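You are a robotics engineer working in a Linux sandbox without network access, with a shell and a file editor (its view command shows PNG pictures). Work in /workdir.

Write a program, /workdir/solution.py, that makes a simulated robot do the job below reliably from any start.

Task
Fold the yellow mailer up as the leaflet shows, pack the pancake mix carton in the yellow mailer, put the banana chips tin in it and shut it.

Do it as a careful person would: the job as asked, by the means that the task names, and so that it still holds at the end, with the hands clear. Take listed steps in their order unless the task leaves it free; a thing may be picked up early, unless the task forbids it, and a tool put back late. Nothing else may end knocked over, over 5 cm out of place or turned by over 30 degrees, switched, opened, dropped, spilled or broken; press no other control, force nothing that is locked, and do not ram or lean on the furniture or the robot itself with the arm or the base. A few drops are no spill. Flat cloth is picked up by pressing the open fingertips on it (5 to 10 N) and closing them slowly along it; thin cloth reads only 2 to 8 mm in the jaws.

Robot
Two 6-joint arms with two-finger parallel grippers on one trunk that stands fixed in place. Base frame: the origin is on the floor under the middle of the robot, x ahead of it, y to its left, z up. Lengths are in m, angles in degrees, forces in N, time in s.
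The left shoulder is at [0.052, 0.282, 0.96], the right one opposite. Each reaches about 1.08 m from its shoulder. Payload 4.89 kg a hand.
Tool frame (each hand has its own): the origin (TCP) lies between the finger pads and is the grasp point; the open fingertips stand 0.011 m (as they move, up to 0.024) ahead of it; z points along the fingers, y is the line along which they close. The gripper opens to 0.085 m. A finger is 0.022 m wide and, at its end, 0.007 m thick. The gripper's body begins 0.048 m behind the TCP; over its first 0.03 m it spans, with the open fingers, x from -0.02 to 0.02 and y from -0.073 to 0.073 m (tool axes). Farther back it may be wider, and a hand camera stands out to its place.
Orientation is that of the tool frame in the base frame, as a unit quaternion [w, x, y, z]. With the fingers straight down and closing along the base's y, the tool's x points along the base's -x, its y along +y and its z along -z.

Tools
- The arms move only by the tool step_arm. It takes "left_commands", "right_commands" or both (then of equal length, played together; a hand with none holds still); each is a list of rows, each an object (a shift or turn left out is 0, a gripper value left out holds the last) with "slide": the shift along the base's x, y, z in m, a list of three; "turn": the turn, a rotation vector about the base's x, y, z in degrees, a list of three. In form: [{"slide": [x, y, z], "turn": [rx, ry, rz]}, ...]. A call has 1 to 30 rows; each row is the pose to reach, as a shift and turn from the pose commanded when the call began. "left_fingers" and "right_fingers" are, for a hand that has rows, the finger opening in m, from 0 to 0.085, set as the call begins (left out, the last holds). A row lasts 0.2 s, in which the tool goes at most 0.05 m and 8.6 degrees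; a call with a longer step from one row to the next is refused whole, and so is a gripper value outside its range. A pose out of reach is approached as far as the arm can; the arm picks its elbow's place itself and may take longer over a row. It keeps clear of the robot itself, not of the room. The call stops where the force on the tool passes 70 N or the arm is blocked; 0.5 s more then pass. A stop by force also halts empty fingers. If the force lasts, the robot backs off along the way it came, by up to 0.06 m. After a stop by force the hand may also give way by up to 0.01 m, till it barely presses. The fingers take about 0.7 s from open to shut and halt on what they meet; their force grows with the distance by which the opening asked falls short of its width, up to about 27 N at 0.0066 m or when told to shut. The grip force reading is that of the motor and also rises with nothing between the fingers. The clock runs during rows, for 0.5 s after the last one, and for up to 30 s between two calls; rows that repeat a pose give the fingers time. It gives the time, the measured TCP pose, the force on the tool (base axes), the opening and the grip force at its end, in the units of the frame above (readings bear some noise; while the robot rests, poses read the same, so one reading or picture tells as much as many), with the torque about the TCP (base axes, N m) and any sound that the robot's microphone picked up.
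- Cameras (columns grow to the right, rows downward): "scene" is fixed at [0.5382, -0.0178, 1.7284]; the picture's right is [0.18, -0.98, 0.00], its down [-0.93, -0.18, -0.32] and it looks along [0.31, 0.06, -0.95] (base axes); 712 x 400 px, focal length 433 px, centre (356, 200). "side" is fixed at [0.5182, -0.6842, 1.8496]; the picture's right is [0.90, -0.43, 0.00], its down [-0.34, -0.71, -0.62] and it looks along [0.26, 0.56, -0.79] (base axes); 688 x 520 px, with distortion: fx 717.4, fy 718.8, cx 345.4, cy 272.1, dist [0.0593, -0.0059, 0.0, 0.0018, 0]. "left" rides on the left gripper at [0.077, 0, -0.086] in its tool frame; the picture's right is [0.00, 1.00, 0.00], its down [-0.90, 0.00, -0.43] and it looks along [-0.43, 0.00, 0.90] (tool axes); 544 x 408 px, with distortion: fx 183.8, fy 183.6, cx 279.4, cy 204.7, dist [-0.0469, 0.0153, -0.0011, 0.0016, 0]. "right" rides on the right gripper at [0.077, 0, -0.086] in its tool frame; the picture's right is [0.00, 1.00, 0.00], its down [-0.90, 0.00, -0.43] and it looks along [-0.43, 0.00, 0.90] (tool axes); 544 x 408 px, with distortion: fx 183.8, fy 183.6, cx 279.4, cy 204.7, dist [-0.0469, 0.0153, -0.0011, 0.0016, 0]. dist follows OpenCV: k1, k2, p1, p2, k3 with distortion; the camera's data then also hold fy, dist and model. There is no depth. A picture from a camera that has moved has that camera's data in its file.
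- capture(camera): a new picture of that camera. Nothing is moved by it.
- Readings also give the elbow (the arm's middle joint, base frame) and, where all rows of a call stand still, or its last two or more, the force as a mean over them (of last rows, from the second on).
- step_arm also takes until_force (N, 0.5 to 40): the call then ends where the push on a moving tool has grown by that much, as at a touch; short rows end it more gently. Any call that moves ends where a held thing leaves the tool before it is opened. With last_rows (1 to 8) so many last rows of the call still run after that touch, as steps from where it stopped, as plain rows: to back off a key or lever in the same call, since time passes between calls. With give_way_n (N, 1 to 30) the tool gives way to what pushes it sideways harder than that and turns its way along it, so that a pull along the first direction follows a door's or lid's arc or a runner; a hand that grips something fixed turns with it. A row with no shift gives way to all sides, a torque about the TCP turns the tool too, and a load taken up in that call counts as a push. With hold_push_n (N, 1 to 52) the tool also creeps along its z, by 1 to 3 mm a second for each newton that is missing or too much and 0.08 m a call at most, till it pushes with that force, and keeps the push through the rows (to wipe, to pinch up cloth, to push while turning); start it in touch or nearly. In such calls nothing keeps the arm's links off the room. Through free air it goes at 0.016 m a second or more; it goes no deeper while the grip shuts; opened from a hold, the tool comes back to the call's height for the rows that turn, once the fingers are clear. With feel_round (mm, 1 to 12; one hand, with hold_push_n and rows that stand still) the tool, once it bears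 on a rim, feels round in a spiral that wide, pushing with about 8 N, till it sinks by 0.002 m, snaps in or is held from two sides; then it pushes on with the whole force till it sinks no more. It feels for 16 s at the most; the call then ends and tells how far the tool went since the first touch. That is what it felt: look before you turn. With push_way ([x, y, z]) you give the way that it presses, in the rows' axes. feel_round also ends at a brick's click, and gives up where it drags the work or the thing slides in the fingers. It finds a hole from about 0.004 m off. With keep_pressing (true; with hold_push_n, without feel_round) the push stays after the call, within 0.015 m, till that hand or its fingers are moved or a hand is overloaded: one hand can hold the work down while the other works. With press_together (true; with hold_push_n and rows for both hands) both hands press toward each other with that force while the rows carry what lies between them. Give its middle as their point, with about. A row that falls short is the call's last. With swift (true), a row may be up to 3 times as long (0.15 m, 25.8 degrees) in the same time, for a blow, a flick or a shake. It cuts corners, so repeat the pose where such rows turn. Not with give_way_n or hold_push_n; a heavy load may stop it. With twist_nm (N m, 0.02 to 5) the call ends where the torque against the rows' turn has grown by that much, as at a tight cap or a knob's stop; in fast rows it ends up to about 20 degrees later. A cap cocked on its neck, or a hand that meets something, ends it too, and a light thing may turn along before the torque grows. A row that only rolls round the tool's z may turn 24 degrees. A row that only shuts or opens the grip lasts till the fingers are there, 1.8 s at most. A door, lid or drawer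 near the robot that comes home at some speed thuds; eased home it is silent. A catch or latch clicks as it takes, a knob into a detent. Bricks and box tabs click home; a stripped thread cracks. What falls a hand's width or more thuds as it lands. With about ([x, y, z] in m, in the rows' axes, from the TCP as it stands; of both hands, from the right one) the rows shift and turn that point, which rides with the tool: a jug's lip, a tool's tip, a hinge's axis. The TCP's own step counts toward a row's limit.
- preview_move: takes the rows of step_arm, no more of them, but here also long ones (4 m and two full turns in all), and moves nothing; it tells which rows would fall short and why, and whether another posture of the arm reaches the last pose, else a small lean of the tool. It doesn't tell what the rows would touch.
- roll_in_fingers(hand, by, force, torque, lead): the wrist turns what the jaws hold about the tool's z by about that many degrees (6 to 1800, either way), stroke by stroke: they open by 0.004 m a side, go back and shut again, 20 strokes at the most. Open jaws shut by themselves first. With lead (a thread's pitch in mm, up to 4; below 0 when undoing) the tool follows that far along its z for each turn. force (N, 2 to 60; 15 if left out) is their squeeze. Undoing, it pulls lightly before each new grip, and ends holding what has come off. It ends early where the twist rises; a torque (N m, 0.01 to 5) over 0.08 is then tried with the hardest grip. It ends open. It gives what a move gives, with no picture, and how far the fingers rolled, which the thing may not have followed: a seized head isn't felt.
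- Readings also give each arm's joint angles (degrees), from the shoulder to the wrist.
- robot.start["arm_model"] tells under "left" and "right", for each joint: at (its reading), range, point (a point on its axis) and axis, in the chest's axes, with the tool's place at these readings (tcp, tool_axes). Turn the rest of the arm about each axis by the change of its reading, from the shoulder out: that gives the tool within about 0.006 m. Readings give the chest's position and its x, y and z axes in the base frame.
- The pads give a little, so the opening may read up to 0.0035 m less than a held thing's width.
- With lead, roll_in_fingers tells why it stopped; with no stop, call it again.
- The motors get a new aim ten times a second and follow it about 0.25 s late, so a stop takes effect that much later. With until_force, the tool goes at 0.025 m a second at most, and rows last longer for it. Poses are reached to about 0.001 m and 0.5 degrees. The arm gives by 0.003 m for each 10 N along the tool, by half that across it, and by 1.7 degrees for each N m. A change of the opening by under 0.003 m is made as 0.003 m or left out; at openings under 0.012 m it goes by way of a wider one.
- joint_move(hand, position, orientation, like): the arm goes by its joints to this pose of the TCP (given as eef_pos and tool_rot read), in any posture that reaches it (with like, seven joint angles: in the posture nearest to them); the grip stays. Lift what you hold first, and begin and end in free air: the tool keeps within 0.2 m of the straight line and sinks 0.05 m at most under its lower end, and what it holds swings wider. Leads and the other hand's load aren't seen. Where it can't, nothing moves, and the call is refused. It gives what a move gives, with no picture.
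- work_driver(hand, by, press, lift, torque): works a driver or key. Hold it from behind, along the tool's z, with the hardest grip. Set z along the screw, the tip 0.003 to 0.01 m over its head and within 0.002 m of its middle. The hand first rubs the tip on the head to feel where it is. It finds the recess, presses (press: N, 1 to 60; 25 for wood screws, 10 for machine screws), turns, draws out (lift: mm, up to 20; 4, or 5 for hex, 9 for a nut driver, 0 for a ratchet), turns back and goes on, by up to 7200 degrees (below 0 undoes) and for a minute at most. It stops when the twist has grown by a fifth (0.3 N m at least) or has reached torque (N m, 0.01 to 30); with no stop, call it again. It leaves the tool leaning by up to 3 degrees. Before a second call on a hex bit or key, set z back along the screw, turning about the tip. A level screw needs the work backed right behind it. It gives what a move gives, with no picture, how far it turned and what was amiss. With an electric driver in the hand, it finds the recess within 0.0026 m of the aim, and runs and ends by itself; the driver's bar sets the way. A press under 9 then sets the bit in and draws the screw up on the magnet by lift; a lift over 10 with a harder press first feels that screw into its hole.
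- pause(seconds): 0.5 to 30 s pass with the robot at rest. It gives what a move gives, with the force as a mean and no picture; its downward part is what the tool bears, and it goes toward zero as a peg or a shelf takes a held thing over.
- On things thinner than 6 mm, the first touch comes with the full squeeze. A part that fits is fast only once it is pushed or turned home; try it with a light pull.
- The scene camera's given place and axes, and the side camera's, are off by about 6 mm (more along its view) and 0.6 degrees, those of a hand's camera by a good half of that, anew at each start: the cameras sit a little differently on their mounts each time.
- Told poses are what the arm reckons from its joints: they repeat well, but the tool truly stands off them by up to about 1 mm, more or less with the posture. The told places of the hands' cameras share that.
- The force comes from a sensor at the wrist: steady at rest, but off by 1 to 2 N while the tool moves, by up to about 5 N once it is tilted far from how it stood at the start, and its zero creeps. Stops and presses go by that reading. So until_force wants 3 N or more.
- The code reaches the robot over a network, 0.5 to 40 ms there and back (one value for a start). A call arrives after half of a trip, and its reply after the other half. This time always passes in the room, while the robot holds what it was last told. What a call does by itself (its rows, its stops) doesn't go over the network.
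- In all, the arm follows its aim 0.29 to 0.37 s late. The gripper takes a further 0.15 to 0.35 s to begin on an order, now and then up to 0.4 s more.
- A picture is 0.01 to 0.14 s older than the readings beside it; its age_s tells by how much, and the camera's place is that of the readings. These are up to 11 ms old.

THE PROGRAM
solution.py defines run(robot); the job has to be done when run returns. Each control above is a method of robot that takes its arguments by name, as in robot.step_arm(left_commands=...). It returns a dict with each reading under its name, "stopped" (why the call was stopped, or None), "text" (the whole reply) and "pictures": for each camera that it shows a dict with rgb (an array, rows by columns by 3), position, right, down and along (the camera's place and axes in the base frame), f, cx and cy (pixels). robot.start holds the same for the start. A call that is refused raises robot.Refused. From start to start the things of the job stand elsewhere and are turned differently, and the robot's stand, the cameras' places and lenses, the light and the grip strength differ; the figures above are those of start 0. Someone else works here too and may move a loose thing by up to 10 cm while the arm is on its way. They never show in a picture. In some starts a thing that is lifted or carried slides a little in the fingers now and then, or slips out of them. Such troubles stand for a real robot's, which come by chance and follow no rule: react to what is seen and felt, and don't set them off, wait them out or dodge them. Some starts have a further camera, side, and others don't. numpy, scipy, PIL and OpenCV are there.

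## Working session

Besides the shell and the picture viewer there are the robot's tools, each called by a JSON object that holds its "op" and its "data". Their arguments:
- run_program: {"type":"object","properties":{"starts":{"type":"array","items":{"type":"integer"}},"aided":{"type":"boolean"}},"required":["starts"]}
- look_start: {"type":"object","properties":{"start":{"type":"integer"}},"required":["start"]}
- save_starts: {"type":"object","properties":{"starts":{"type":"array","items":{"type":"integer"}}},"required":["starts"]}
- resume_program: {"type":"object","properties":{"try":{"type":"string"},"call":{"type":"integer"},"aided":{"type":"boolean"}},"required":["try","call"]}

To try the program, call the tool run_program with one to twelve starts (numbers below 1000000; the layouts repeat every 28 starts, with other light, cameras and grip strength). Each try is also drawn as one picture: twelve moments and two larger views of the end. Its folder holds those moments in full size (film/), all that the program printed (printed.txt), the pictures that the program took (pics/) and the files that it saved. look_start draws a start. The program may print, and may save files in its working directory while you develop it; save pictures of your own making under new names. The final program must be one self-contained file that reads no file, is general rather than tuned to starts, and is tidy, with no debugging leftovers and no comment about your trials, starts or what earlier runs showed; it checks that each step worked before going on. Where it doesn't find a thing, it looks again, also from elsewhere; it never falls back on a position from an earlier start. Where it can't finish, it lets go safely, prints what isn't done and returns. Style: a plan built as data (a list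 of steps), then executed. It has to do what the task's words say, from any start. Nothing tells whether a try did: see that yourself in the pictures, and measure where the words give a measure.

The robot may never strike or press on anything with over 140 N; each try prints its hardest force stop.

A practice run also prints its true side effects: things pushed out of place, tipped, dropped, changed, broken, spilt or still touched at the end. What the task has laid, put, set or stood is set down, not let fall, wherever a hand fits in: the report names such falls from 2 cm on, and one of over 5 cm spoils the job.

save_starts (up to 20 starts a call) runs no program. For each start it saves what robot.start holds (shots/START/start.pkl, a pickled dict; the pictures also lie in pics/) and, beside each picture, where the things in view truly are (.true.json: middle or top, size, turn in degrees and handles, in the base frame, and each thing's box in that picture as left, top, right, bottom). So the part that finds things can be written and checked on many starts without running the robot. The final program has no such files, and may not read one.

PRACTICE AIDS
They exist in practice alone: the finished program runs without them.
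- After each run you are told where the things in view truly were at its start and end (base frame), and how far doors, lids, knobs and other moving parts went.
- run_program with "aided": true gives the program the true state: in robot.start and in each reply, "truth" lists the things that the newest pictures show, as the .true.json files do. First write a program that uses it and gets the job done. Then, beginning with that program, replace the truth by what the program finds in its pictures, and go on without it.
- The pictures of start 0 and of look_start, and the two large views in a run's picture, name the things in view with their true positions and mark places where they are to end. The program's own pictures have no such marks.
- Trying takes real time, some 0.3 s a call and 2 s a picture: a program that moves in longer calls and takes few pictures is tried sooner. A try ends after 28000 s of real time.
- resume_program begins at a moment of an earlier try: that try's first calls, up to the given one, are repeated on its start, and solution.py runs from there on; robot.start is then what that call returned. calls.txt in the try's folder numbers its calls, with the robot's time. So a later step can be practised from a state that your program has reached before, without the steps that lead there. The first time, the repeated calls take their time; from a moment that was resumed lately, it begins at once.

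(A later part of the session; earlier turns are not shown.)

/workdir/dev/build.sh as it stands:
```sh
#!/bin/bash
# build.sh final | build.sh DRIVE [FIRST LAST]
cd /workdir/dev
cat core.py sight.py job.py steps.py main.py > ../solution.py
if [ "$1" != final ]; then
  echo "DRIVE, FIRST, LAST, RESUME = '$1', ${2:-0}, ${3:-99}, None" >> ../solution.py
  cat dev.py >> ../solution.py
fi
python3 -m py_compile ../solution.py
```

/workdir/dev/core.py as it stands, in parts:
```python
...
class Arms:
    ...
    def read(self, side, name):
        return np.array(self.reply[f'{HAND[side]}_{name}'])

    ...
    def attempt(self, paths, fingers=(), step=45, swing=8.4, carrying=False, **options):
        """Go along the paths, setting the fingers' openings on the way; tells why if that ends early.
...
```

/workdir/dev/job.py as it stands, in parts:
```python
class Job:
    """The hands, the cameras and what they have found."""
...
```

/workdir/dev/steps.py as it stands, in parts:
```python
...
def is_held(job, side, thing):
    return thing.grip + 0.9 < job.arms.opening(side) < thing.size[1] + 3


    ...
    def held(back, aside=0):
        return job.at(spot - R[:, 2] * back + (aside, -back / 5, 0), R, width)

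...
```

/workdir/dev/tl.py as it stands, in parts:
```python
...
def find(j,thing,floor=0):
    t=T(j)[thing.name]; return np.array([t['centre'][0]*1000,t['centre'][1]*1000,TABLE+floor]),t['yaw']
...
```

```bash
cd /workdir/dev && cat steps.py
```

```text
# ---------------------------------------------------------------- folding

def survey(job):
    """Find the blank, the table's edge and a lane between the things; two close looks also true up the cameras."""
    job.expect_place(np.array([750, 0]), -90, 500)
    job.sight = job.sight.searched(job.look())
    job.look_around(job.sees_mailer, 'mailer')
    right, left = sorted(job.seek(thing)[0][1] for thing in (CARTON, TIN))
    job.lane = np.clip(np.clip(20, right + 265, left - 290) if left - right > 555 else (left + right) / 2 - 12, -20, 160)
    for heading in (0, 110):
        job.arms.move({side: [(job.origin + (20, -side * 130, 190), turn(Z, side * heading) @ DOWN)] for side in HAND}, {1: 85, -1: 85})
        job.locate(0)
    job.edge = find_table_edge([view for view in job.views if view.camera in HAND.values()])


def hold_down(job, side, place, R, newtons, opening=0):
    """Press the mailer onto the table with the fingertips."""
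    arms = job.arms

    def above(height):
        return job.against(np.array([*place, CARD + height]), -Z, R, opening=opening)

    arms.move({side: [above(22), above(8)]})
    free = arms.force(side)
    arms.move({side: [above(-newtons / 4)]}, step=4)
    arms.press({side: free}, newtons)


def square_up(job):
    """With a finger on each back ear, slide the blank until its front crease lies along the table's edge."""
    arms = job.arms
    goal = np.array([job.edge + 52, job.lane, TABLE])
    hands = {side: SQUARE @ tool(-side * 35, 60) for side in HAND}

    def over_ears(height, shift=0, spin=0):
        spots = {side: job.origin + shift + turn(Z, spin) @ job.axes @ (side * 108, 82, CARD + height) for side in HAND}
        return {side: [(spots[side] + Z * tip_extent(R, -Z) - R[:, 2] * tip_length(0), R)] for side, R in hands.items()}

    for _ in range(8):
        job.come_near(lambda: over_ears(70), {1: 0, -1: 0})
        shift, spin = goal - job.origin, turn_between(job.axes, SQUARE)[2]
        if abs(shift[0]) < 3 and abs(shift[1]) < 15 and abs(spin) < 2:
            return
        spin = np.clip(1.4 * spin, -40, 40)
        arms.move(over_ears(8))
        free = {side: arms.force(side) for side in HAND}
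        arms.move(over_ears(-2), step=4)
        arms.press(free, 8)
        sunk = {side: arms.aim[side][0] - path[0][0] for side, path in over_ears(0).items()}
        way = [over_ears(0, 1.1 * shift * t, spin * t) for t in sweep(0, 1, 0.1)]
        arms.move({side: [(poses[side][0][0] + sunk[side], hands[side]) for poses in way] for side in HAND}, step=15)
        arms.move({side: [arms.shifted(side, 12 * Z), arms.shifted(side, 70 * Z)] for side in HAND})
        job.expect_place(goal, 0.67 * spin, 3 + np.linalg.norm(shift) / 10 + abs(spin) / 4)
        job.locate()
    raise Trouble('the blank does not come square to the edge')


def get_under_flap(job, holder, pusher):
    """Tip the blank over the table's edge, put the left fingers under its raised far end and hold its base down."""
    arms = job.arms
    low, wide = np.array([-56, 238, 2.0]), 70

    def over_front(height):
        return job.against(np.array([15, -104, height]), -Z, holder, opening=wide)

    for _ in range(3):
        arms.move({1: [job.at((30, -130, 110), holder), over_front(22)],
                   -1: [job.at((-150, 200, 120), pusher), job.against(low - 34 * X + 20 * Z, -Z, pusher)]}, {1: wide, -1: 0})
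        job.locate()
        if abs(job.origin[0] - job.edge - 52) < 6 and abs(job.origin[1] - job.lane) < 25:
            break
        arms.move({side: [arms.shifted(side, 100 * Z)] for side in HAND})
        square_up(job)
    arms.move({1: [over_front(12)], -1: [job.against(low - 34 * X, -Z, pusher)]}, step=10)
    arms.move({1: [over_front(-6.5)]}, step=4)
    arms.move({-1: [job.against(low, -Z, pusher)]}, step=15)
    arms.move({1: [over_front(12)]}, step=5)
    hold_down(job, 1, (15, -20), holder, 26, wide)
    job.expect({'back wall': 6, 'lid': 4}, 2)
    job.locate(3)


def fold_back_wall(job):
    """Swing the blank's far end up and over, then slide down the lid and bend the back wall itself further."""
    arms = job.arms
    holder, pusher = tool(0, 19), tool(80, 38, 90)

    def lifting(angle, inward=0.0, out=0):
        """On the tuck flap's edge, or that share of the way from there to the back wall."""
        along, way = np.array([0, cos(angle), sin(angle)]), np.array([0, -sin(angle), cos(angle)])
        R = tool(80 + 25 * min(1, 3 * inward), 38 + 22 * min(1, 3 * inward), 90)
        place = np.array([-56 + 16 * inward - out, 54, CARD / 2]) + (184 - 134 * inward) * along - way * CARD / 2
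        return job.against(place, way, R, 14)

    for _ in range(3):
        if job.sight['back wall'] < 15:
            get_under_flap(job, holder, pusher)
            arms.move({-1: [lifting(t) for t in sweep(5, 25)]}, step=12)
        else:
            below = job.sight['back wall'] - 10
            arms.move({-1: [lifting(below, out=50), lifting(below)]})
        arms.move({-1: [lifting(t) for t in sweep(max(35, job.sight['back wall']), 135)]}, step=35)
        arms.move({-1: [lifting(135, t) for t in sweep(0, 1, 0.12)]}, step=20)
        arms.move({-1: [lifting(t, 1) for t in sweep(135, 158, 5)]}, step=5)
        arms.wait(8)
        arms.move({-1: [lifting(t, 1) for t in sweep(158, 132)] + [lifting(132, t) for t in sweep(1, 0, 0.12)]}, step=20)
        arms.move({-1: [lifting(t) for t in sweep(132, 80)] + [lifting(80, out=50)]}, step=35)
        job.expect({'right back ear': -26, 'left back ear': -26, 'lid': 2, 'tuck flap': 0}, 3)
        angle = job.measure('back wall', 91)
        if not 15 < angle < 82:
            arms.move({1: [arms.shifted(1, 30 * Z), job.at((30, -150, 60), holder)]}, step=30)
        if angle > 82:
            return
    raise Trouble('the back wall does not stay up')


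def fold_front_wall(job):
    """Pull the front wall out over the table's edge, then swing it up and over from beneath."""
    arms = job.arms
    holder, pusher = tool(90, 41, 90), tool(0, 45)
    hinge = np.array([24, -54, CARD / 2])

    def lifting(angle):
        along, way = np.array([0, -cos(angle), sin(angle)]), np.array([0, sin(angle), cos(angle)])
        if angle < 45:
            return job.at(hinge + 62.5 * along - way * CARD / 2 + pusher @ (11, 0, 13 + (45 - angle) / 9), pusher)
        return job.at(hinge + 49.5 * along - way * CARD / 2 + pusher @ (11, 0, 0), pusher)

    job.come_near(lambda: {-1: [job.at((-200, 10, 150), holder), job.at((-110, 15, 60), holder)]})
    hold_down(job, -1, (-62, 25), holder, 28)
    for _ in range(5):
        missing = job.origin[0] - job.edge - 27
        if abs(missing) < 3:
            break
        arms.move({-1: [arms.shifted(-1, -X * (1.1 * missing + 3 * np.sign(missing))), arms.shifted(-1, -X * 1.1 * missing)]}, step=8)
        job.expect_place(job.origin - X * missing, 0, 5)
        job.locate()
    require(abs(job.origin[0] - job.edge - 27) < 8, "the front wall does not come out over the table's edge")
    for _ in range(3):
        arms.move({1: [job.at((30, -150, 30), pusher), job.at((30, -135, -25), pusher), lifting(-8)]}, {1: 0})
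        arms.move({1: [lifting(t) for t in sweep(0, 30)]}, step=6)
        arms.move({1: [lifting(t) for t in sweep(30, 159)]}, step=12)
        arms.wait(8)
        arms.move({1: [lifting(t) for t in sweep(159, 60)] + [job.at((150, -130, 80), pusher)]}, step=20)
        job.expect({'back wall': 86.5, 'right front ear': -38, 'left front ear': -38}, 3)
        if job.measure('front wall', 93) > 82:
            arms.move({-1: [arms.shifted(-1, 22 * Z)]}, step=10)
            job.locate()
            hold_down(job, -1, (-58, 5), holder, 26)
            job.locate()
            return
    raise Trouble('the front wall does not stay up')


def fold_ear(job, side, end):
    """Turn in the ear on one side of the front wall (end -1) or the back wall (end 1)."""
    arms = job.arms
    flip = np.array([side, -end, 1])
    wall = 'front' if end < 0 else 'back'

    def pushing(angle, out=0):
        R = tool(-side * (90 + end * np.interp(angle, (0, 150), (14, -12))), np.interp(angle, (60, 150), (35, 42)), -side * 90)
        along, way = np.array([cos(angle), sin(angle), 0]), np.array([-sin(angle), cos(angle), 0])
        place = flip * (np.array([85, -55, 17]) + 38 * along - way * CARD / 2)
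        return job.against(place - out * R[:, 2], flip * way, R)

    for _ in range(3):
        arms.move({side: [pushing(-55, 50), pushing(-55)]}, {side: 0})
        arms.move({side: [pushing(t) for t in sweep(-45, 150, 12)]}, step=9)
        arms.wait(4)
        arms.move({side: [pushing(t) for t in sweep(150, 50, 20)] + [pushing(50, 70)]}, step=20)
        job.sight.loosen(f'{wall} wall', 4)
        if job.measure(f'{HAND[side]} {wall} ear', 87, -35, drift=1) > 65:
            return
    raise Trouble('an ear does not stay turned in')


def carry(job, sides, origin, yaw):
    """Take the mailer to a new place with the hands that bear on it or grip it."""
    arms = job.arms
    spin = turn_between(job.axes, turn(Z, yaw))[2]
    way = [(job.origin + (origin - job.origin) * t, turn(Z, spin * t)) for t in sweep(0, 1, 0.25)]
    arms.move({side: [(o + Q @ (arms.aim[side][0] - job.origin), Q @ arms.aim[side][1]) for o, Q in way] for side in sides},
              step=8, swing=2)
    job.expect_place(origin, spin, 4)
    job.locate()


def bring_over_edge(job, side, movers):
    """Slide and turn the mailer until the front corner of a side flap stands out over the table's edge."""
    corner, yaw, overhang = (side * 198, -49.5, 0), -90 - side * 7, 23
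    if side in movers:
        hold_down(job, side, (side * 180, 15), tool(-side * 60, 55, -side * 90), 14)
    for _ in range(4):
        carry(job, movers, np.array([job.edge - overhang - (turn(Z, yaw) @ corner)[0], job.origin[1], TABLE]), yaw)
        missing = (job.origin + job.axes @ corner)[0] - job.edge + overhang
        if abs(missing) < 4:
            break
    require(abs(missing) < 8, "the side flap does not come out over the table's edge")
    if side in movers:
        job.arms.move({side: [job.arms.shifted(side, 40 * Z)]})
        job.locate()


def raise_side_wall(job, side):
    """Swing a side flap up by its front corner and leave it standing half raised."""
    arms = job.arms
    R = tool(0, 45, -side * 90)

    def lifting(angle, out=0):
        along, way = np.array([side * cos(angle), 0, sin(angle)]), np.array([-side * sin(angle), 0, cos(angle)])
        return job.against(np.array([side * 88.3, -38 - out, CARD / 2]) + 110 * along - way * CARD / 2, way, R, 14)

    for _ in range(3):
        arms.move({side: [job.at((side * 198, -80, 60), R), lifting(-6, 35), lifting(-6)]})
        arms.move({side: [lifting(t) for t in sweep(0, 30)]}, step=10)
        arms.move({side: [lifting(t) for t in sweep(30, 92)]}, step=20)
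        arms.wait(3)
        arms.move({side: [lifting(t) for t in sweep(92, 35)] + [lifting(35, 40)]}, step=25)
        job.expect({f'{HAND[side]} wall top': 1, f'{HAND[side]} inner wall': 1}, 1)
        if job.measure(f'{HAND[side]} outer wall', 47, drift=3) > 38:
            return
    raise Trouble('the side flap does not stay raised')


def roll_side_wall(job, side):
    """Stand the outer wall against one finger, roll the inner wall over with the other and pinch it home."""
    arms = job.arms
    wide, outside = 58, 90.2
    upright = tool(-side * 90, 90, -side * 90)

    def inner_tip(u, z, dip, opening=wide):
        place = (side * (u + opening / 2 * sin(dip)), 0, z - opening / 2 * cos(dip))
        return job.at(place, tool(-side * 90, dip, -side * 90), opening)

    def rising(angle, back=0):
        r = np.interp(angle, (50, 90), (116, 106)) + back
        return inner_tip(88.3 + r * cos(angle) + 6 * sin(angle), CARD / 2 + r * sin(angle) - 6 * cos(angle),
                         np.interp(angle, (50, 90), (42, 30)))

    def rolling(angle):
        u, z = 88.3 - 44 * sin(angle) + 2.5 * cos(angle), 64.5 + 44 * cos(angle) + 1.5 * sin(angle)
        return inner_tip(u, z, max(30, np.degrees(np.arcsin(max(0, outside - u) / wide))))

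    arms.move({side: [rising(36, 45), rising(36)]}, {side: wide})
    arms.move({side: [rising(t) for t in sweep(36, 90)]}, step=20)
    arms.move({side: [rolling(t) for t in sweep(10, 90)]}, step=9)
    arms.move({side: [inner_tip(outside - wide * sin(dip), np.interp(dip, (52, 90), (66, 40)), dip)
                      for dip in sweep(58, 90, 8)]}, step=9)
    arms.clicks = 0
    for opening, z in ((46, 33), (34, 27), (23, 22), (13, 22)):
        arms.move({side: [inner_tip(outside + 0.5 - opening, z, 90, opening)] * 2}, {side: opening})
    for k in range(1, 9):
        arms.move({side: [job.at((side * (84.2 + 0.9 * k), 0, 22 - 1.2 * k), tool(-side * 90, 90 + 2 * k, -side * 90), 13)] * 2})
        if arms.clicks >= 2:
            break
    arms.move({side: [job.at((side * 85, 0, 22), upright, 30)]}, {side: 30})
    require(arms.clicks >= 2, 'the tabs did not click into their slots')
    arms.move({side: [job.at((side * 85, -5, 82), upright, 30)]})
    arms.move({side: [job.at((side * 83, -5, 73), upright)] * 3}, {side: 0})
    arms.move({side: [job.at((side * 83, -5, 58), upright)] * 8}, step=5)
    arms.move({side: [job.at((side * 85, -5, 80), upright)]})
    job.expect({f'{HAND[side]} {part}': 89.8 for part in ('outer wall', 'wall top', 'inner wall', 'front ear', 'back ear')}, 0.3)
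    job.expect({'front wall': 88.5, 'back wall': 88.5}, 1)
    job.locate()


def astride(job, side, out=0):
    """The pose for pinching a finished side wall, or so far back from it."""
    R = turn(X, 25) @ tool(-side * 90, 90, -side * 90)
    return job.at(np.array([side * 85, 4, 30]) - R[:, 2] * out, R, 10)


def change_hands(job):
    """Hold the mailer by its finished right wall, which frees the left hand."""
    arms = job.arms
    arms.move({1: [astride(job, 1, 60)] * 3}, {1: 32})
    arms.move({1: [astride(job, 1)]})
    free = arms.force(1)
    arms.set_fingers(1, 0)
    require(6 < arms.opening(1) < 14, 'the right wall is not between the fingers')
    arms.press({1: free}, 12)
    arms.move({-1: [arms.shifted(-1, 30 * Z), job.at((-190, -10, 110), tool(90, 41, 90))]})
    job.locate()


def slide_back(job):
    """Slide the tray in from the table's edge and let go of it."""
    arms = job.arms
    arms.move({-1: [job.at((-200, -60, 150), tool(90, 90, 90))]})
    carry(job, [1], np.array([job.edge + 66, max(job.lane, 40), TABLE]), -90)
    arms.move({1: [astride(job, 1)] * 3}, {1: 30})
    arms.move({1: [astride(job, 1, 70), job.at((200, -60, 150), tool(-90, 90, -90), 30)]})
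    job.locate()


# ---------------------------------------------------------------- packing

def is_packed(job, thing):
    """Whether the last look shows the thing lying in the tray, clear of where the wings and the tuck flap will go."""
    found = job.find(thing, thing.floor)
    if not found:
        return False
    middle, askew = job.local(found[0]), found[1] - job.sight['yaw'] if thing is CARTON else 0
    reach = np.abs(turn(Z, askew)[:2, :2]) @ thing.size[:2] / 2
    return abs(middle[0]) + reach[0] < 73 and -45 < middle[1] - reach[1] and middle[1] + reach[1] < 58


def pick_up(job, thing):
    """Take a thing across its width and lift it; tells which hand has it, or None if the grip failed."""
    arms = job.arms
    middle, yaw = job.seek(thing)
    side = 1 if middle[1] < job.origin[1] else -1

    def above(height):
        facing = (yaw + side * 135 + 90) % 180 - 90 - side * 135 if thing is CARTON else 180
        return middle + Z * (height + tip_length(thing.size[1])), turn(Z, facing - 180) @ DOWN

    for _ in range(4):
        aimed_at = middle
        arms.move({side: [above(130), above(70)]}, {side: 80})
        middle, yaw = job.seek(thing)
        if np.linalg.norm(middle - aimed_at) < 15:
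            break
    arms.move({side: [above(40)]})
    if not arms.attempt({side: [above(thing.grip_height)]}, until_force=8):
        arms.set_fingers(side, thing.grip)
        if is_held(job, side, thing) and not arms.attempt({side: [above(95 + thing.grip_height)]}, step=30, carrying=True):
            return side
    arms.set_fingers(side, 80)
    arms.move({side: [above(130)]})
    return None


def is_held(job, side, thing):
    return thing.grip + 0.9 < job.arms.opening(side) < thing.size[1] + 3


def put_in(job, side, thing):
    """Carry the held thing over the side wall and set it down; the carton goes in with the hand leaning clear of the lid."""
    arms, width = job.arms, thing.size[1]
    level = tool(-side * 90, 90) if thing is CARTON else tool(0, 90)
    R, spot = (turn(X, 7) @ level, np.array([0, 3, 25.0])) if thing is CARTON else (level, np.array([0, -6, 27.5]))

    def held(back, aside=0):
        return job.at(spot - R[:, 2] * back + (aside, -back / 5, 0), R, width)

    beside = job.at((side * 210, 0, 95 + thing.grip_height), level, width)
    if not arms.attempt({side: [beside]}, step=35, carrying=True):
        job.locate()
        in_hand = job.find(thing, 95)
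        if in_hand:
            spot -= level[:, 0] * np.clip((in_hand[0] - beside[0]) @ beside[1][:, 0], -15, 15)
        if is_held(job, side, thing) and not arms.attempt({side: [held(75), held(25)]}, step=35, carrying=True):
            arms.attempt({side: [held(0)]}, carrying=True, until_force=8)
    arms.set_fingers(side, width + (5 if thing is CARTON else 10))
    if abs(job.local(arms.aim[side][0])[0]) < 40:
        arms.move({side: [held(75)]}, step=25)
    job.locate(4)
    packed = is_packed(job, thing)
    arms.move({side: [arms.shifted(side, 25 * Z), job.at((side * 220, -55, 150), level, width)]}, step=30)
    return packed


def pack(job, thing):
    for _ in range(5):
        side = pick_up(job, thing)
        if side and put_in(job, side, thing):
            return
        job.locate()
        if is_packed(job, thing):
            return
    raise Trouble(f'the {thing.name} does not come to lie in the mailer')


# ---------------------------------------------------------------- shutting

def fold_wing(job, side):
    """Turn in one of the lid's wings while the other hand holds the front wall."""
    arms = job.arms
    holder, H = -side, tool(side * 90, 78)
    grip, flip = np.array([holder * 8, -54.5, 36.0]), np.array([side, 1, 1])

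    def pushing(angle, out=0):
        R = tool(-side * np.interp(angle, (0, 60, 160), (110, 90, 35)), 30, -side * 90)
        along, way = np.array([cos(angle), -sin(angle), 0]), np.array([-sin(angle), -cos(angle), 0])
        place = flip * (np.array([77, 56, 106]) + 39 * along - way * CARD / 2)
        return job.against(place - out * R[:, 2], flip * way, R)

    job.come_near(lambda: {holder: [job.at(grip - H[:, 2] * 70, H, 24)]}, {holder: 24})
    arms.move({holder: [job.at(grip, H, 3)]}, step=25)
    free = arms.force(holder)
    arms.set_fingers(holder, 0)
    require(1 < arms.opening(holder) < 6, 'the front wall is not between the fingers')
    arms.press({holder: free}, 20)
    for _ in range(3):
        arms.move({side: [pushing(-25, 50), pushing(-25)]}, {side: 0})
        arms.move({side: [pushing(t) for t in sweep(-15, 170, 12)]}, step=9)
        arms.wait(7)
        arms.move({side: [pushing(t) for t in sweep(170, 60, 20)] + [pushing(60, 80)]}, step=20)
        job.expect({'lid': -1, 'back wall': 89, 'front wall': 90}, 1)
        if job.measure(f'{HAND[side]} wing', 95) > 82:
            arms.move({holder: [job.at(grip, H, 3)] * 3}, {holder: 24})
            arms.move({holder: [job.at(grip - H[:, 2] * 60, H, 24), job.at((holder * 220, -60, 150), H, 24)]})
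            job.locate()
            return
    raise Trouble('a wing does not stay turned in')


def hold_corner(job):
    """Lay the right hand's fingers on the front corner of the right wall, clear of the lid's way."""
    arms = job.arms
    R, spot = tool(-112, 6, 180), np.array([82, -48, 66.0])
    job.come_near(lambda: {1: [job.against(spot + (120, 0, 70), -Z, tool(-112, 45, -90)), job.against(spot + (50, 0, 30), -Z, R)]}, {1: 0})
    arms.move({1: [job.against(spot + 8 * Z, -Z, R)]})
    free = arms.force(1)
    arms.move({1: [job.against(spot - 5 * Z, -Z, R)]}, step=4)
    arms.press({1: free}, 22)
    job.locate()


def fold_tuck_flap(job):
    arms = job.arms
    hinge = np.array([25, 56, 168.8])

    def gripping(angle, out=0, aside=0):
        R = tool(0, 90 - angle, -90)
        return job.at(hinge + aside * X - R[:, 2] * (14 + out), R, 3)

    arms.move({-1: [job.at((-190, -10, 185), tool(0, 90, -90)), gripping(0, 4, -160)]}, {-1: 50})
    arms.move({-1: [gripping(0, 4), gripping(0)]}, step=30)
    arms.set_fingers(-1, 0)
    require(1 < arms.opening(-1) < 6, 'the tuck flap is not between the fingers')
    arms.move({-1: [gripping(t) for t in sweep(0, 95, 7)]})
    arms.wait(3)
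    arms.move({-1: [gripping(t) for t in sweep(95, 52, 8)]})
    arms.set_fingers(-1, 30)
    arms.move({-1: [gripping(52, 60)]}, step=25)
    job.expect({'lid': 0, 'back wall': 90}, 1)
    require(job.measure('tuck flap', 52) > 35, 'the tuck flap does not stay bent')


def shut_lid(job):
    """Cup the lid and its flap between the open fingers, so that the flap slips in behind the front wall."""
    arms = job.arms
    wide, hinge, tucked = 36, np.array([42, 54.5, 64.5]), 118

    def frame(angle):
        return np.array([0, -sin(angle), cos(angle)]), np.array([0, cos(angle), sin(angle)])

    def touching(lid, inset, lean, by=(0, 0, 0)):
        """The rear fingertip on the lid, `inset` short of the flap's crease; the hand leans to the front."""
        along, outward = frame(lid)
        tip = hinge + (104.3 - inset) * along + outward * CARD / 2
        return job.at(tip - frame(lean)[1] * wide / 2 + by, tool(0, 90 - lean, -90), wide)

    def inset(lid, flap, lean):
        """How far from the crease the rear tip lies when the front tip holds the flap at that angle."""
        outward = frame(lid + flap)[1]
        gap = CARD / 2 * (frame(lid)[1] @ outward - 1) - wide * frame(lean)[1] @ outward
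        return gap / (frame(lid)[0] @ outward)

    def cupping(lid):
        lean = max(0, lid - 35)
        return touching(lid, inset(lid, np.interp(lid, (0, 40), (104, tucked)), lean), lean)

    arms.move({-1: [touching(0, 0, 0, (0, -30, 60)), touching(0, 0, 0, (0, 14, 45))]}, {-1: wide})
    arms.move({-1: [touching(0, 6, 0, 14 * Y), cupping(0)]}, step=6)
    arms.move({-1: [cupping(t) for t in sweep(0, 50, 4)]}, step=8)
    arms.move({-1: [cupping(t) for t in sweep(50, 66, 4)]}, step=8)
    deep = inset(66, tucked, 31)
    arms.move({-1: [touching(t, deep, np.interp(t, (66, 72), (31, -14))) for t in sweep(66, 72, 1)]})
    arms.move({-1: [touching(t, deep, -14) for t in sweep(72, 94, 4)]}, step=5)
    arms.wait(8)
    arms.move({-1: [arms.shifted(-1, 60 * Z)]}, step=10)
    job.expect({'tuck flap': 88, 'back wall': 91}, 1)
    require(job.measure('lid', 91, 40) > 85, 'the lid does not stay shut')


def stand_back(job):
    arms = job.arms
    arms.move({1: [arms.shifted(1, 12 * Z), arms.shifted(1, job.axes @ (80, 0, 80))]}, step=20)
    arms.move({-1: [arms.shifted(-1, job.axes @ (-200, -50, 50))]})
    arms.wait(3)
    require(job.measure('lid', 91, 40) > 85, 'the lid has come open')
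```

```bash
cd /workdir/dev && python3 - <<'E'
import re
s=open('steps.py').read()
old=s[s.index("        in_hand = job.find(thing, 95)"):s.index("        if is_held(job, side, thing) and not arms.attempt({side: [held(75)")]
s=s.replace(old,"")
open('steps.py','w').write(s)
E
cat tl.py; sed -n 1,60p sim.py
```

```text
"""Run the plan in the local stand-in, driven by its truth (no pictures)."""
import sys,time,pickle,numpy as np,sim,inspect
for f in('core.py','sight.py','job.py','steps.py','main.py'): exec(compile(open(f).read(),f,'exec'))
def T(j): return {x['name'].replace('yellow mailer ','').replace('lid wing','wing'):x for x in j.robot.reply()['truth']}
def locate(j,*a,**k):
    t=T(j); m=t['yellow mailer']; j.sight.mean[:len(STATE)]=[m['centre'][0]*1000,m['centre'][1]*1000,m['yaw'],*[t[n]['now'] for n in CREASES]]; return 1
def find(j,thing,floor=0):
    t=T(j)[thing.name]; return np.array([t['centre'][0]*1000,t['centre'][1]*1000,TABLE+floor]),t['yaw']
Job.locate,Job.look,Job.find=locate,lambda j:[],find
_sa=sim.Robot.step_arm
def sa(s,**k):
    o=_sa(s,**k); c=s.arm['left'].caps(); s.ymax=max([getattr(s,'ymax',(0,))]+[(round((p[1]+q[2])*1000),round(p[0]*1000),round((p[2]-q[2])*1000)) for q in c for p in q[:2] if p[2]-q[2]<.95]); return o
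sim.Robot.step_arm=sa
def go(edge,lane,first=1,last=99,**kw):
    r=sim.Robot(edge=edge/1000,box=(edge/1000+.11,lane/1000+.03,-110),carton=(.85,lane/1000+.33,113),tin=(.87,lane/1000-.33),**kw); j=Job(r); j.edge,j.lane=edge,lane; j.locate()
    for w,f,*a in PLAN[first:last]:
        r.ymax=(0,)
        try: f(j,*a)
        except Trouble as e: print('TROUBLE',e)
        rep=r.report(); print(w[:28],'t%d'%r.d.time,' '.join('%s=%d'%(''.join(x[0] for x in n.split()),v) for n,v in r.angles().items() if abs(v-OLD.get(n,0))>3),rep[rep.index('|'):],r.ymax); OLD.update(r.angles())
OLD={}
if __name__=='__main__': go(*map(int,sys.argv[1:]))
"""Rough stand-in for the robot and the mailer, built from my own measurements (for designing motions)."""
import mujoco, numpy as np, cv2, pickle, os
from scipy.spatial.transform import Rotation as Rot
from scipy.spatial import ConvexHull
HERE=os.path.dirname(os.path.abspath(__file__))
AM=pickle.load(open(HERE+'/../shots/0/start.pkl','rb'))['arm_model']
T=2.9
def mirror(p,su=1,sv=1): return [(su*a,sv*b) for a,b in p]
def sym(p): return p+[(-a,b) for a,b in p]
EAR=[(85.3,57.8),(131,57.8),(134.6,61.5),(134.6,100),(110,113.7),(85.3,115.3)]
WING=[(78,118),(88,119.3),(100,123.5),(110,131),(120,143),(132,163),(132,195),(78,213.5)]
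PAN={'base':(None,None,None,sym([(88,54),(88,-54)]),0),
 'front wall':('base',(0,-54),(-1,0,0),sym([(86,-54.2),(86,-117)]),170),
 'back wall':('base',(0,54),(1,0,0),sym([(86,54.2),(86,117)]),170),
 'lid':('back wall',(0,117.1),(1,0,0),sym([(78,117.3),(78,221.2)]),154),
 'tuck flap':('lid',(0,221.4),(1,0,0),sym([(73,221.6),(73,258),(67,272),(53,278)]),146)}
for n,s in(('right',1),('left',-1)):
    ax=(0,-s,0)
    PAN[n+' front ear']=('front wall',(85*s,-86),ax,mirror(EAR,s,-1),57)
    PAN[n+' back ear']=('back wall',(85*s,86),ax,mirror(EAR,s,1),57)
    PAN[n+' outer wall']=('base',(88.3*s,0),ax,mirror([(88.5,55.8),(88.5,-55.8),(151.2,55.8),(151.2,-55.8)],s),108)
    PAN[n+' wall top']=(n+' outer wall',(151.4*s,0),ax,mirror([(151.6,52),(151.6,-52),(157.9,52),(157.9,-52)],s),104)
    PAN[n+' inner wall']=(n+' wall top',(158.1*s,0),ax,mirror([(158.3,51.5),(158.3,-51.5),(219.5,48.5),(219.5,-48.5)],s),103)
    PAN[n+' lid wing']=('lid',(77*s,168),ax,mirror(WING,s),95)
def fmt(a): return ' '.join('%.6g'%x for x in np.ravel(a))
def build(edge,box,carton,tin,mu):
    meshes=[]
    def mesh(v):
        meshes.append('<mesh name="m%d" vertex="%s"/>'%(len(meshes),fmt(np.array(v)/1000))); return 'm%d'%(len(meshes)-1)
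    def panel(n):
        par,piv,ax,poly,L=PAN[n]
        x='<body name="%s">'%n if par else '<body name="base" pos="%s" euler="0 0 %g"><freejoint/>'%(fmt([box[0],box[1],.74+T/2000]),box[2])
        if par: x+='<joint name="%s" pos="%s" axis="%s" armature="2e-5" damping="%g" frictionloss="%g" range="%s"/>'%(n,fmt([piv[0]/1000,piv[1]/1000,0]),fmt(ax),.004*L/170,.014*L/170,'-100 180')
        x+='<geom type="mesh" mesh="%s" density="150" rgba=".95 .75 .1 1" friction="0.4" contype="1" conaffinity="7"/>'%mesh([(a,b,z) for a,b in poly for z in(-T/2,T/2)])
        return x+''.join(panel(k) for k in PAN if PAN[k][0]==n)+'</body>'
    def prism(yz,hx,s,o): return mesh([(x,s*(y-o[0]),z-o[1]) for y,z in yz for x in(-hx,hx)])
    def bar(a,b,r): 
        return [(p[0]+r*np.cos(t),p[1]+r*np.sin(t)) for p in(a,b) for t in np.arange(8)*np.pi/4]
    def hand(h):
        ct='contype="%d" conaffinity="%d"'%((2,4) if h=='left' else (4,2))+' priority="1" friction="%g" mass="0.02" '%mu
        G=lambda m,nm,c='.25 .25 .28': '<geom name="%s %s" type="mesh" mesh="%s" %s rgba="%s 1"/>'%(h,nm,m,ct,c)
        x='<body name="%s" gravcomp="1" pos="0.5 %g 1.1"><freejoint/><inertial pos="0 0 0" mass="3" diaginertia=".02 .02 .02"/>'%(h,.4 if h=='left' else -.4)
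        cyl=lambda r,z0,z1:[(r*np.cos(t),r*np.sin(t),z) for t in np.arange(12)*np.pi/6 for z in(z0,z1)]
        x+=G(mesh(cyl(38,-142,-98)+[(a,b,-64) for a in(-19,19) for b in(-24,24)]+[(a,b,-82) for a in(-30,30) for b in(-38,38)]),'palm')
        x+=G(mesh(cyl(41,-300,-142)),'wrist','.4 .5 .6')
        cb=[np.array([77,0,-86])+a*np.array([0,1,0])+b*np.array([-.9,0,-.43])+c*np.array([-.43,0,.9]) for a in(-17,17) for b in(-16,16) for c in(2,-26)]
        x+=G(mesh(cb),'cam','.5 .2 .2')+G(mesh([(a,b,z+d) for a,z in((36,-135),(85,-108)) for b in(-7,7) for d in(-6,6)]),'bracket','.5 .2 .2')
        x+=G(mesh([(a,b,c) for a in(-36,-54) for b in(-18,18) for c in(-140,-105)]),'plug')
        for s in(1,-1):
            J=lambda nm,sg: '<joint name="%s %s%d" axis="%d 0 0" armature="0.002" damping="0.05"/>'%(h,nm,s,sg*s)
            o=(13.2,-77.5); x+='<body gravcomp="1" pos="%s">'%fmt([0,s*o[0]/1e3,o[1]/1e3])+J('k',1)+G(prism(bar(o,(50.2,-33.5),5),19.5,s,o),'knuckle%d'%s)
            o=(50.2,-33.5); x+='<body gravcomp="1" pos="%s">'%fmt([0,s*.037,.044])+J('f',-1)
            pad=[(x_,s*(y-o[0]),z-o[1]) for (hx,y0,y1,z) in((9.7,43.9,46.6,11),(11,42.7,48.1,9.2),(11,42.7,49.0,4),(11,42.7,49.0,-26.5)) for x_ in(-hx,hx) for y in(y0,y1)]
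            x+=G(mesh(pad),'pad%d'%s,'.5 .5 .55')+G(prism([(45,-26),(49,-8),(52,-12),(73,-38),(70,-45),(46,-39)],8,s,o),'follower%d'%s)+'</body></body>'
            o=(30.6,-83.5); x+='<body gravcomp="1" pos="%s">'%fmt([0,s*o[0]/1e3,o[1]/1e3])+J('d',1)+G(prism(bar(o,(61,-89.6),5),12,s,o),'driver%d'%s)+G(prism(bar((61,-89.6),(68.2,-40),5),13.5,s,o),'coupler%d'%s)+'</body>'
        return x+'</body>'
    body=panel('base')+hand('left')+hand('right')
    eq=''.join('<joint joint1="%s %s" joint2="%s k1" solref="0.004 1" solimp=".99 .999 .001"/>'%(h,j,h) for h in('left','right') for j in('k-1','f1','f-1','d1','d-1'))
    xml=f'''<mujoco><option timestep="0.001" cone="elliptic" impratio="10" integrator="implicitfast"><flag multiccd="enable"/></option>
    <default><geom solref="0.004 1" solimp="0.98 0.995 0.0005"/><joint solimpfriction=".99 .999 .001" solreffriction="0.004 1"/></default><asset>{''.join(meshes)}</asset><worldbody>
```

```bash
cd /workdir/dev && python3 - <<'E'
s=open('tl.py').read()
s=s.replace("Job.locate,Job.look,Job.find=locate,lambda j:[],find","Job.sees_mailer,Job.look,Job.find=locate,lambda j:[1],find")
open('tl.py','w').write(s)
E
time python3 tl.py 600 20 2>&1 | cut -c1-200; ./build.sh sight
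```

```text
square the blank up t15  | arms 211 elbow 83  (402, 569, 891)
fold up the back wall t51 bw=85 | arms 156 elbow 60  (492, 749, 862)
fold up the front wall t82 fw=83 | arms 158 elbow 96  (501, 553, 932)
turn in the right front ear t97 fw=79 rfe=81 | arms 246 elbow 101  (457, 526, 850)
turn in the right back ear t111 bw=80 rbe=82 | arms 245 elbow 75  (457, 526, 850)
bring the right flap over th t119  | arms 335 elbow 95  (457, 526, 850)
raise the right wall t131 rfe=81 row=46 | arms 248 elbow 118  (453, 609, 874)
roll the right wall over its t149 fw=84 bw=84 rfe=89 rbe=89 row=89 rwt=90 riw=89 | arms 161 elbow 86  (453, 609, 874)
take hold of the right wall t158  | arms 180 elbow 95  (453, 609, 874)
turn in the left front ear t172 lfe=81 | arms 172 elbow 98  (566, 506, 929)
turn in the left back ear t186 lbe=80 | arms 173 elbow 66  (565, 631, 943)
bring the left flap over the t188  | arms 306 elbow 105  (565, 631, 943)
raise the left wall t201 low=46 | arms 103 elbow 98  (380, 365, 784)
roll the left wall over its  t220 lfe=89 lbe=89 low=89 lwt=90 liw=89 | arms 75 elbow 92  (567, 476, 922)
slide the tray in from the e t225  | arms 128 elbow 98  (0,)
pack the pancake mix carton t240  | arms 111 elbow 61  (392, 850, 943)
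pack the banana chips tin t255  | arms 133 elbow 54  (0,)
turn in the lid's right wing t285 fw=88 rlw=84 | arms 66 elbow 60  (133, 610, 943)
turn in the lid's left wing t314 rlw=80 llw=84 | arms 65 elbow 62  (410, 825, 934)
hold the mailer down t322  | arms 443 elbow 78  (380, 688, 916)
crease the tuck flap t339 tf=50 | arms 145 elbow 61  (164, 519, 735)
TROUBLE the lid does not stay shut
shut the lid t362 bw=90 l=78 tf=96 rlw=88 llw=88 | arms 124 elbow 56  (40, 568, 906)
TROUBLE the lid has come open
take the hands away t368  | arms 155 elbow 71  (0,)
real	1m58.463s
user	1m56.746s
sys	0m0.075s
```

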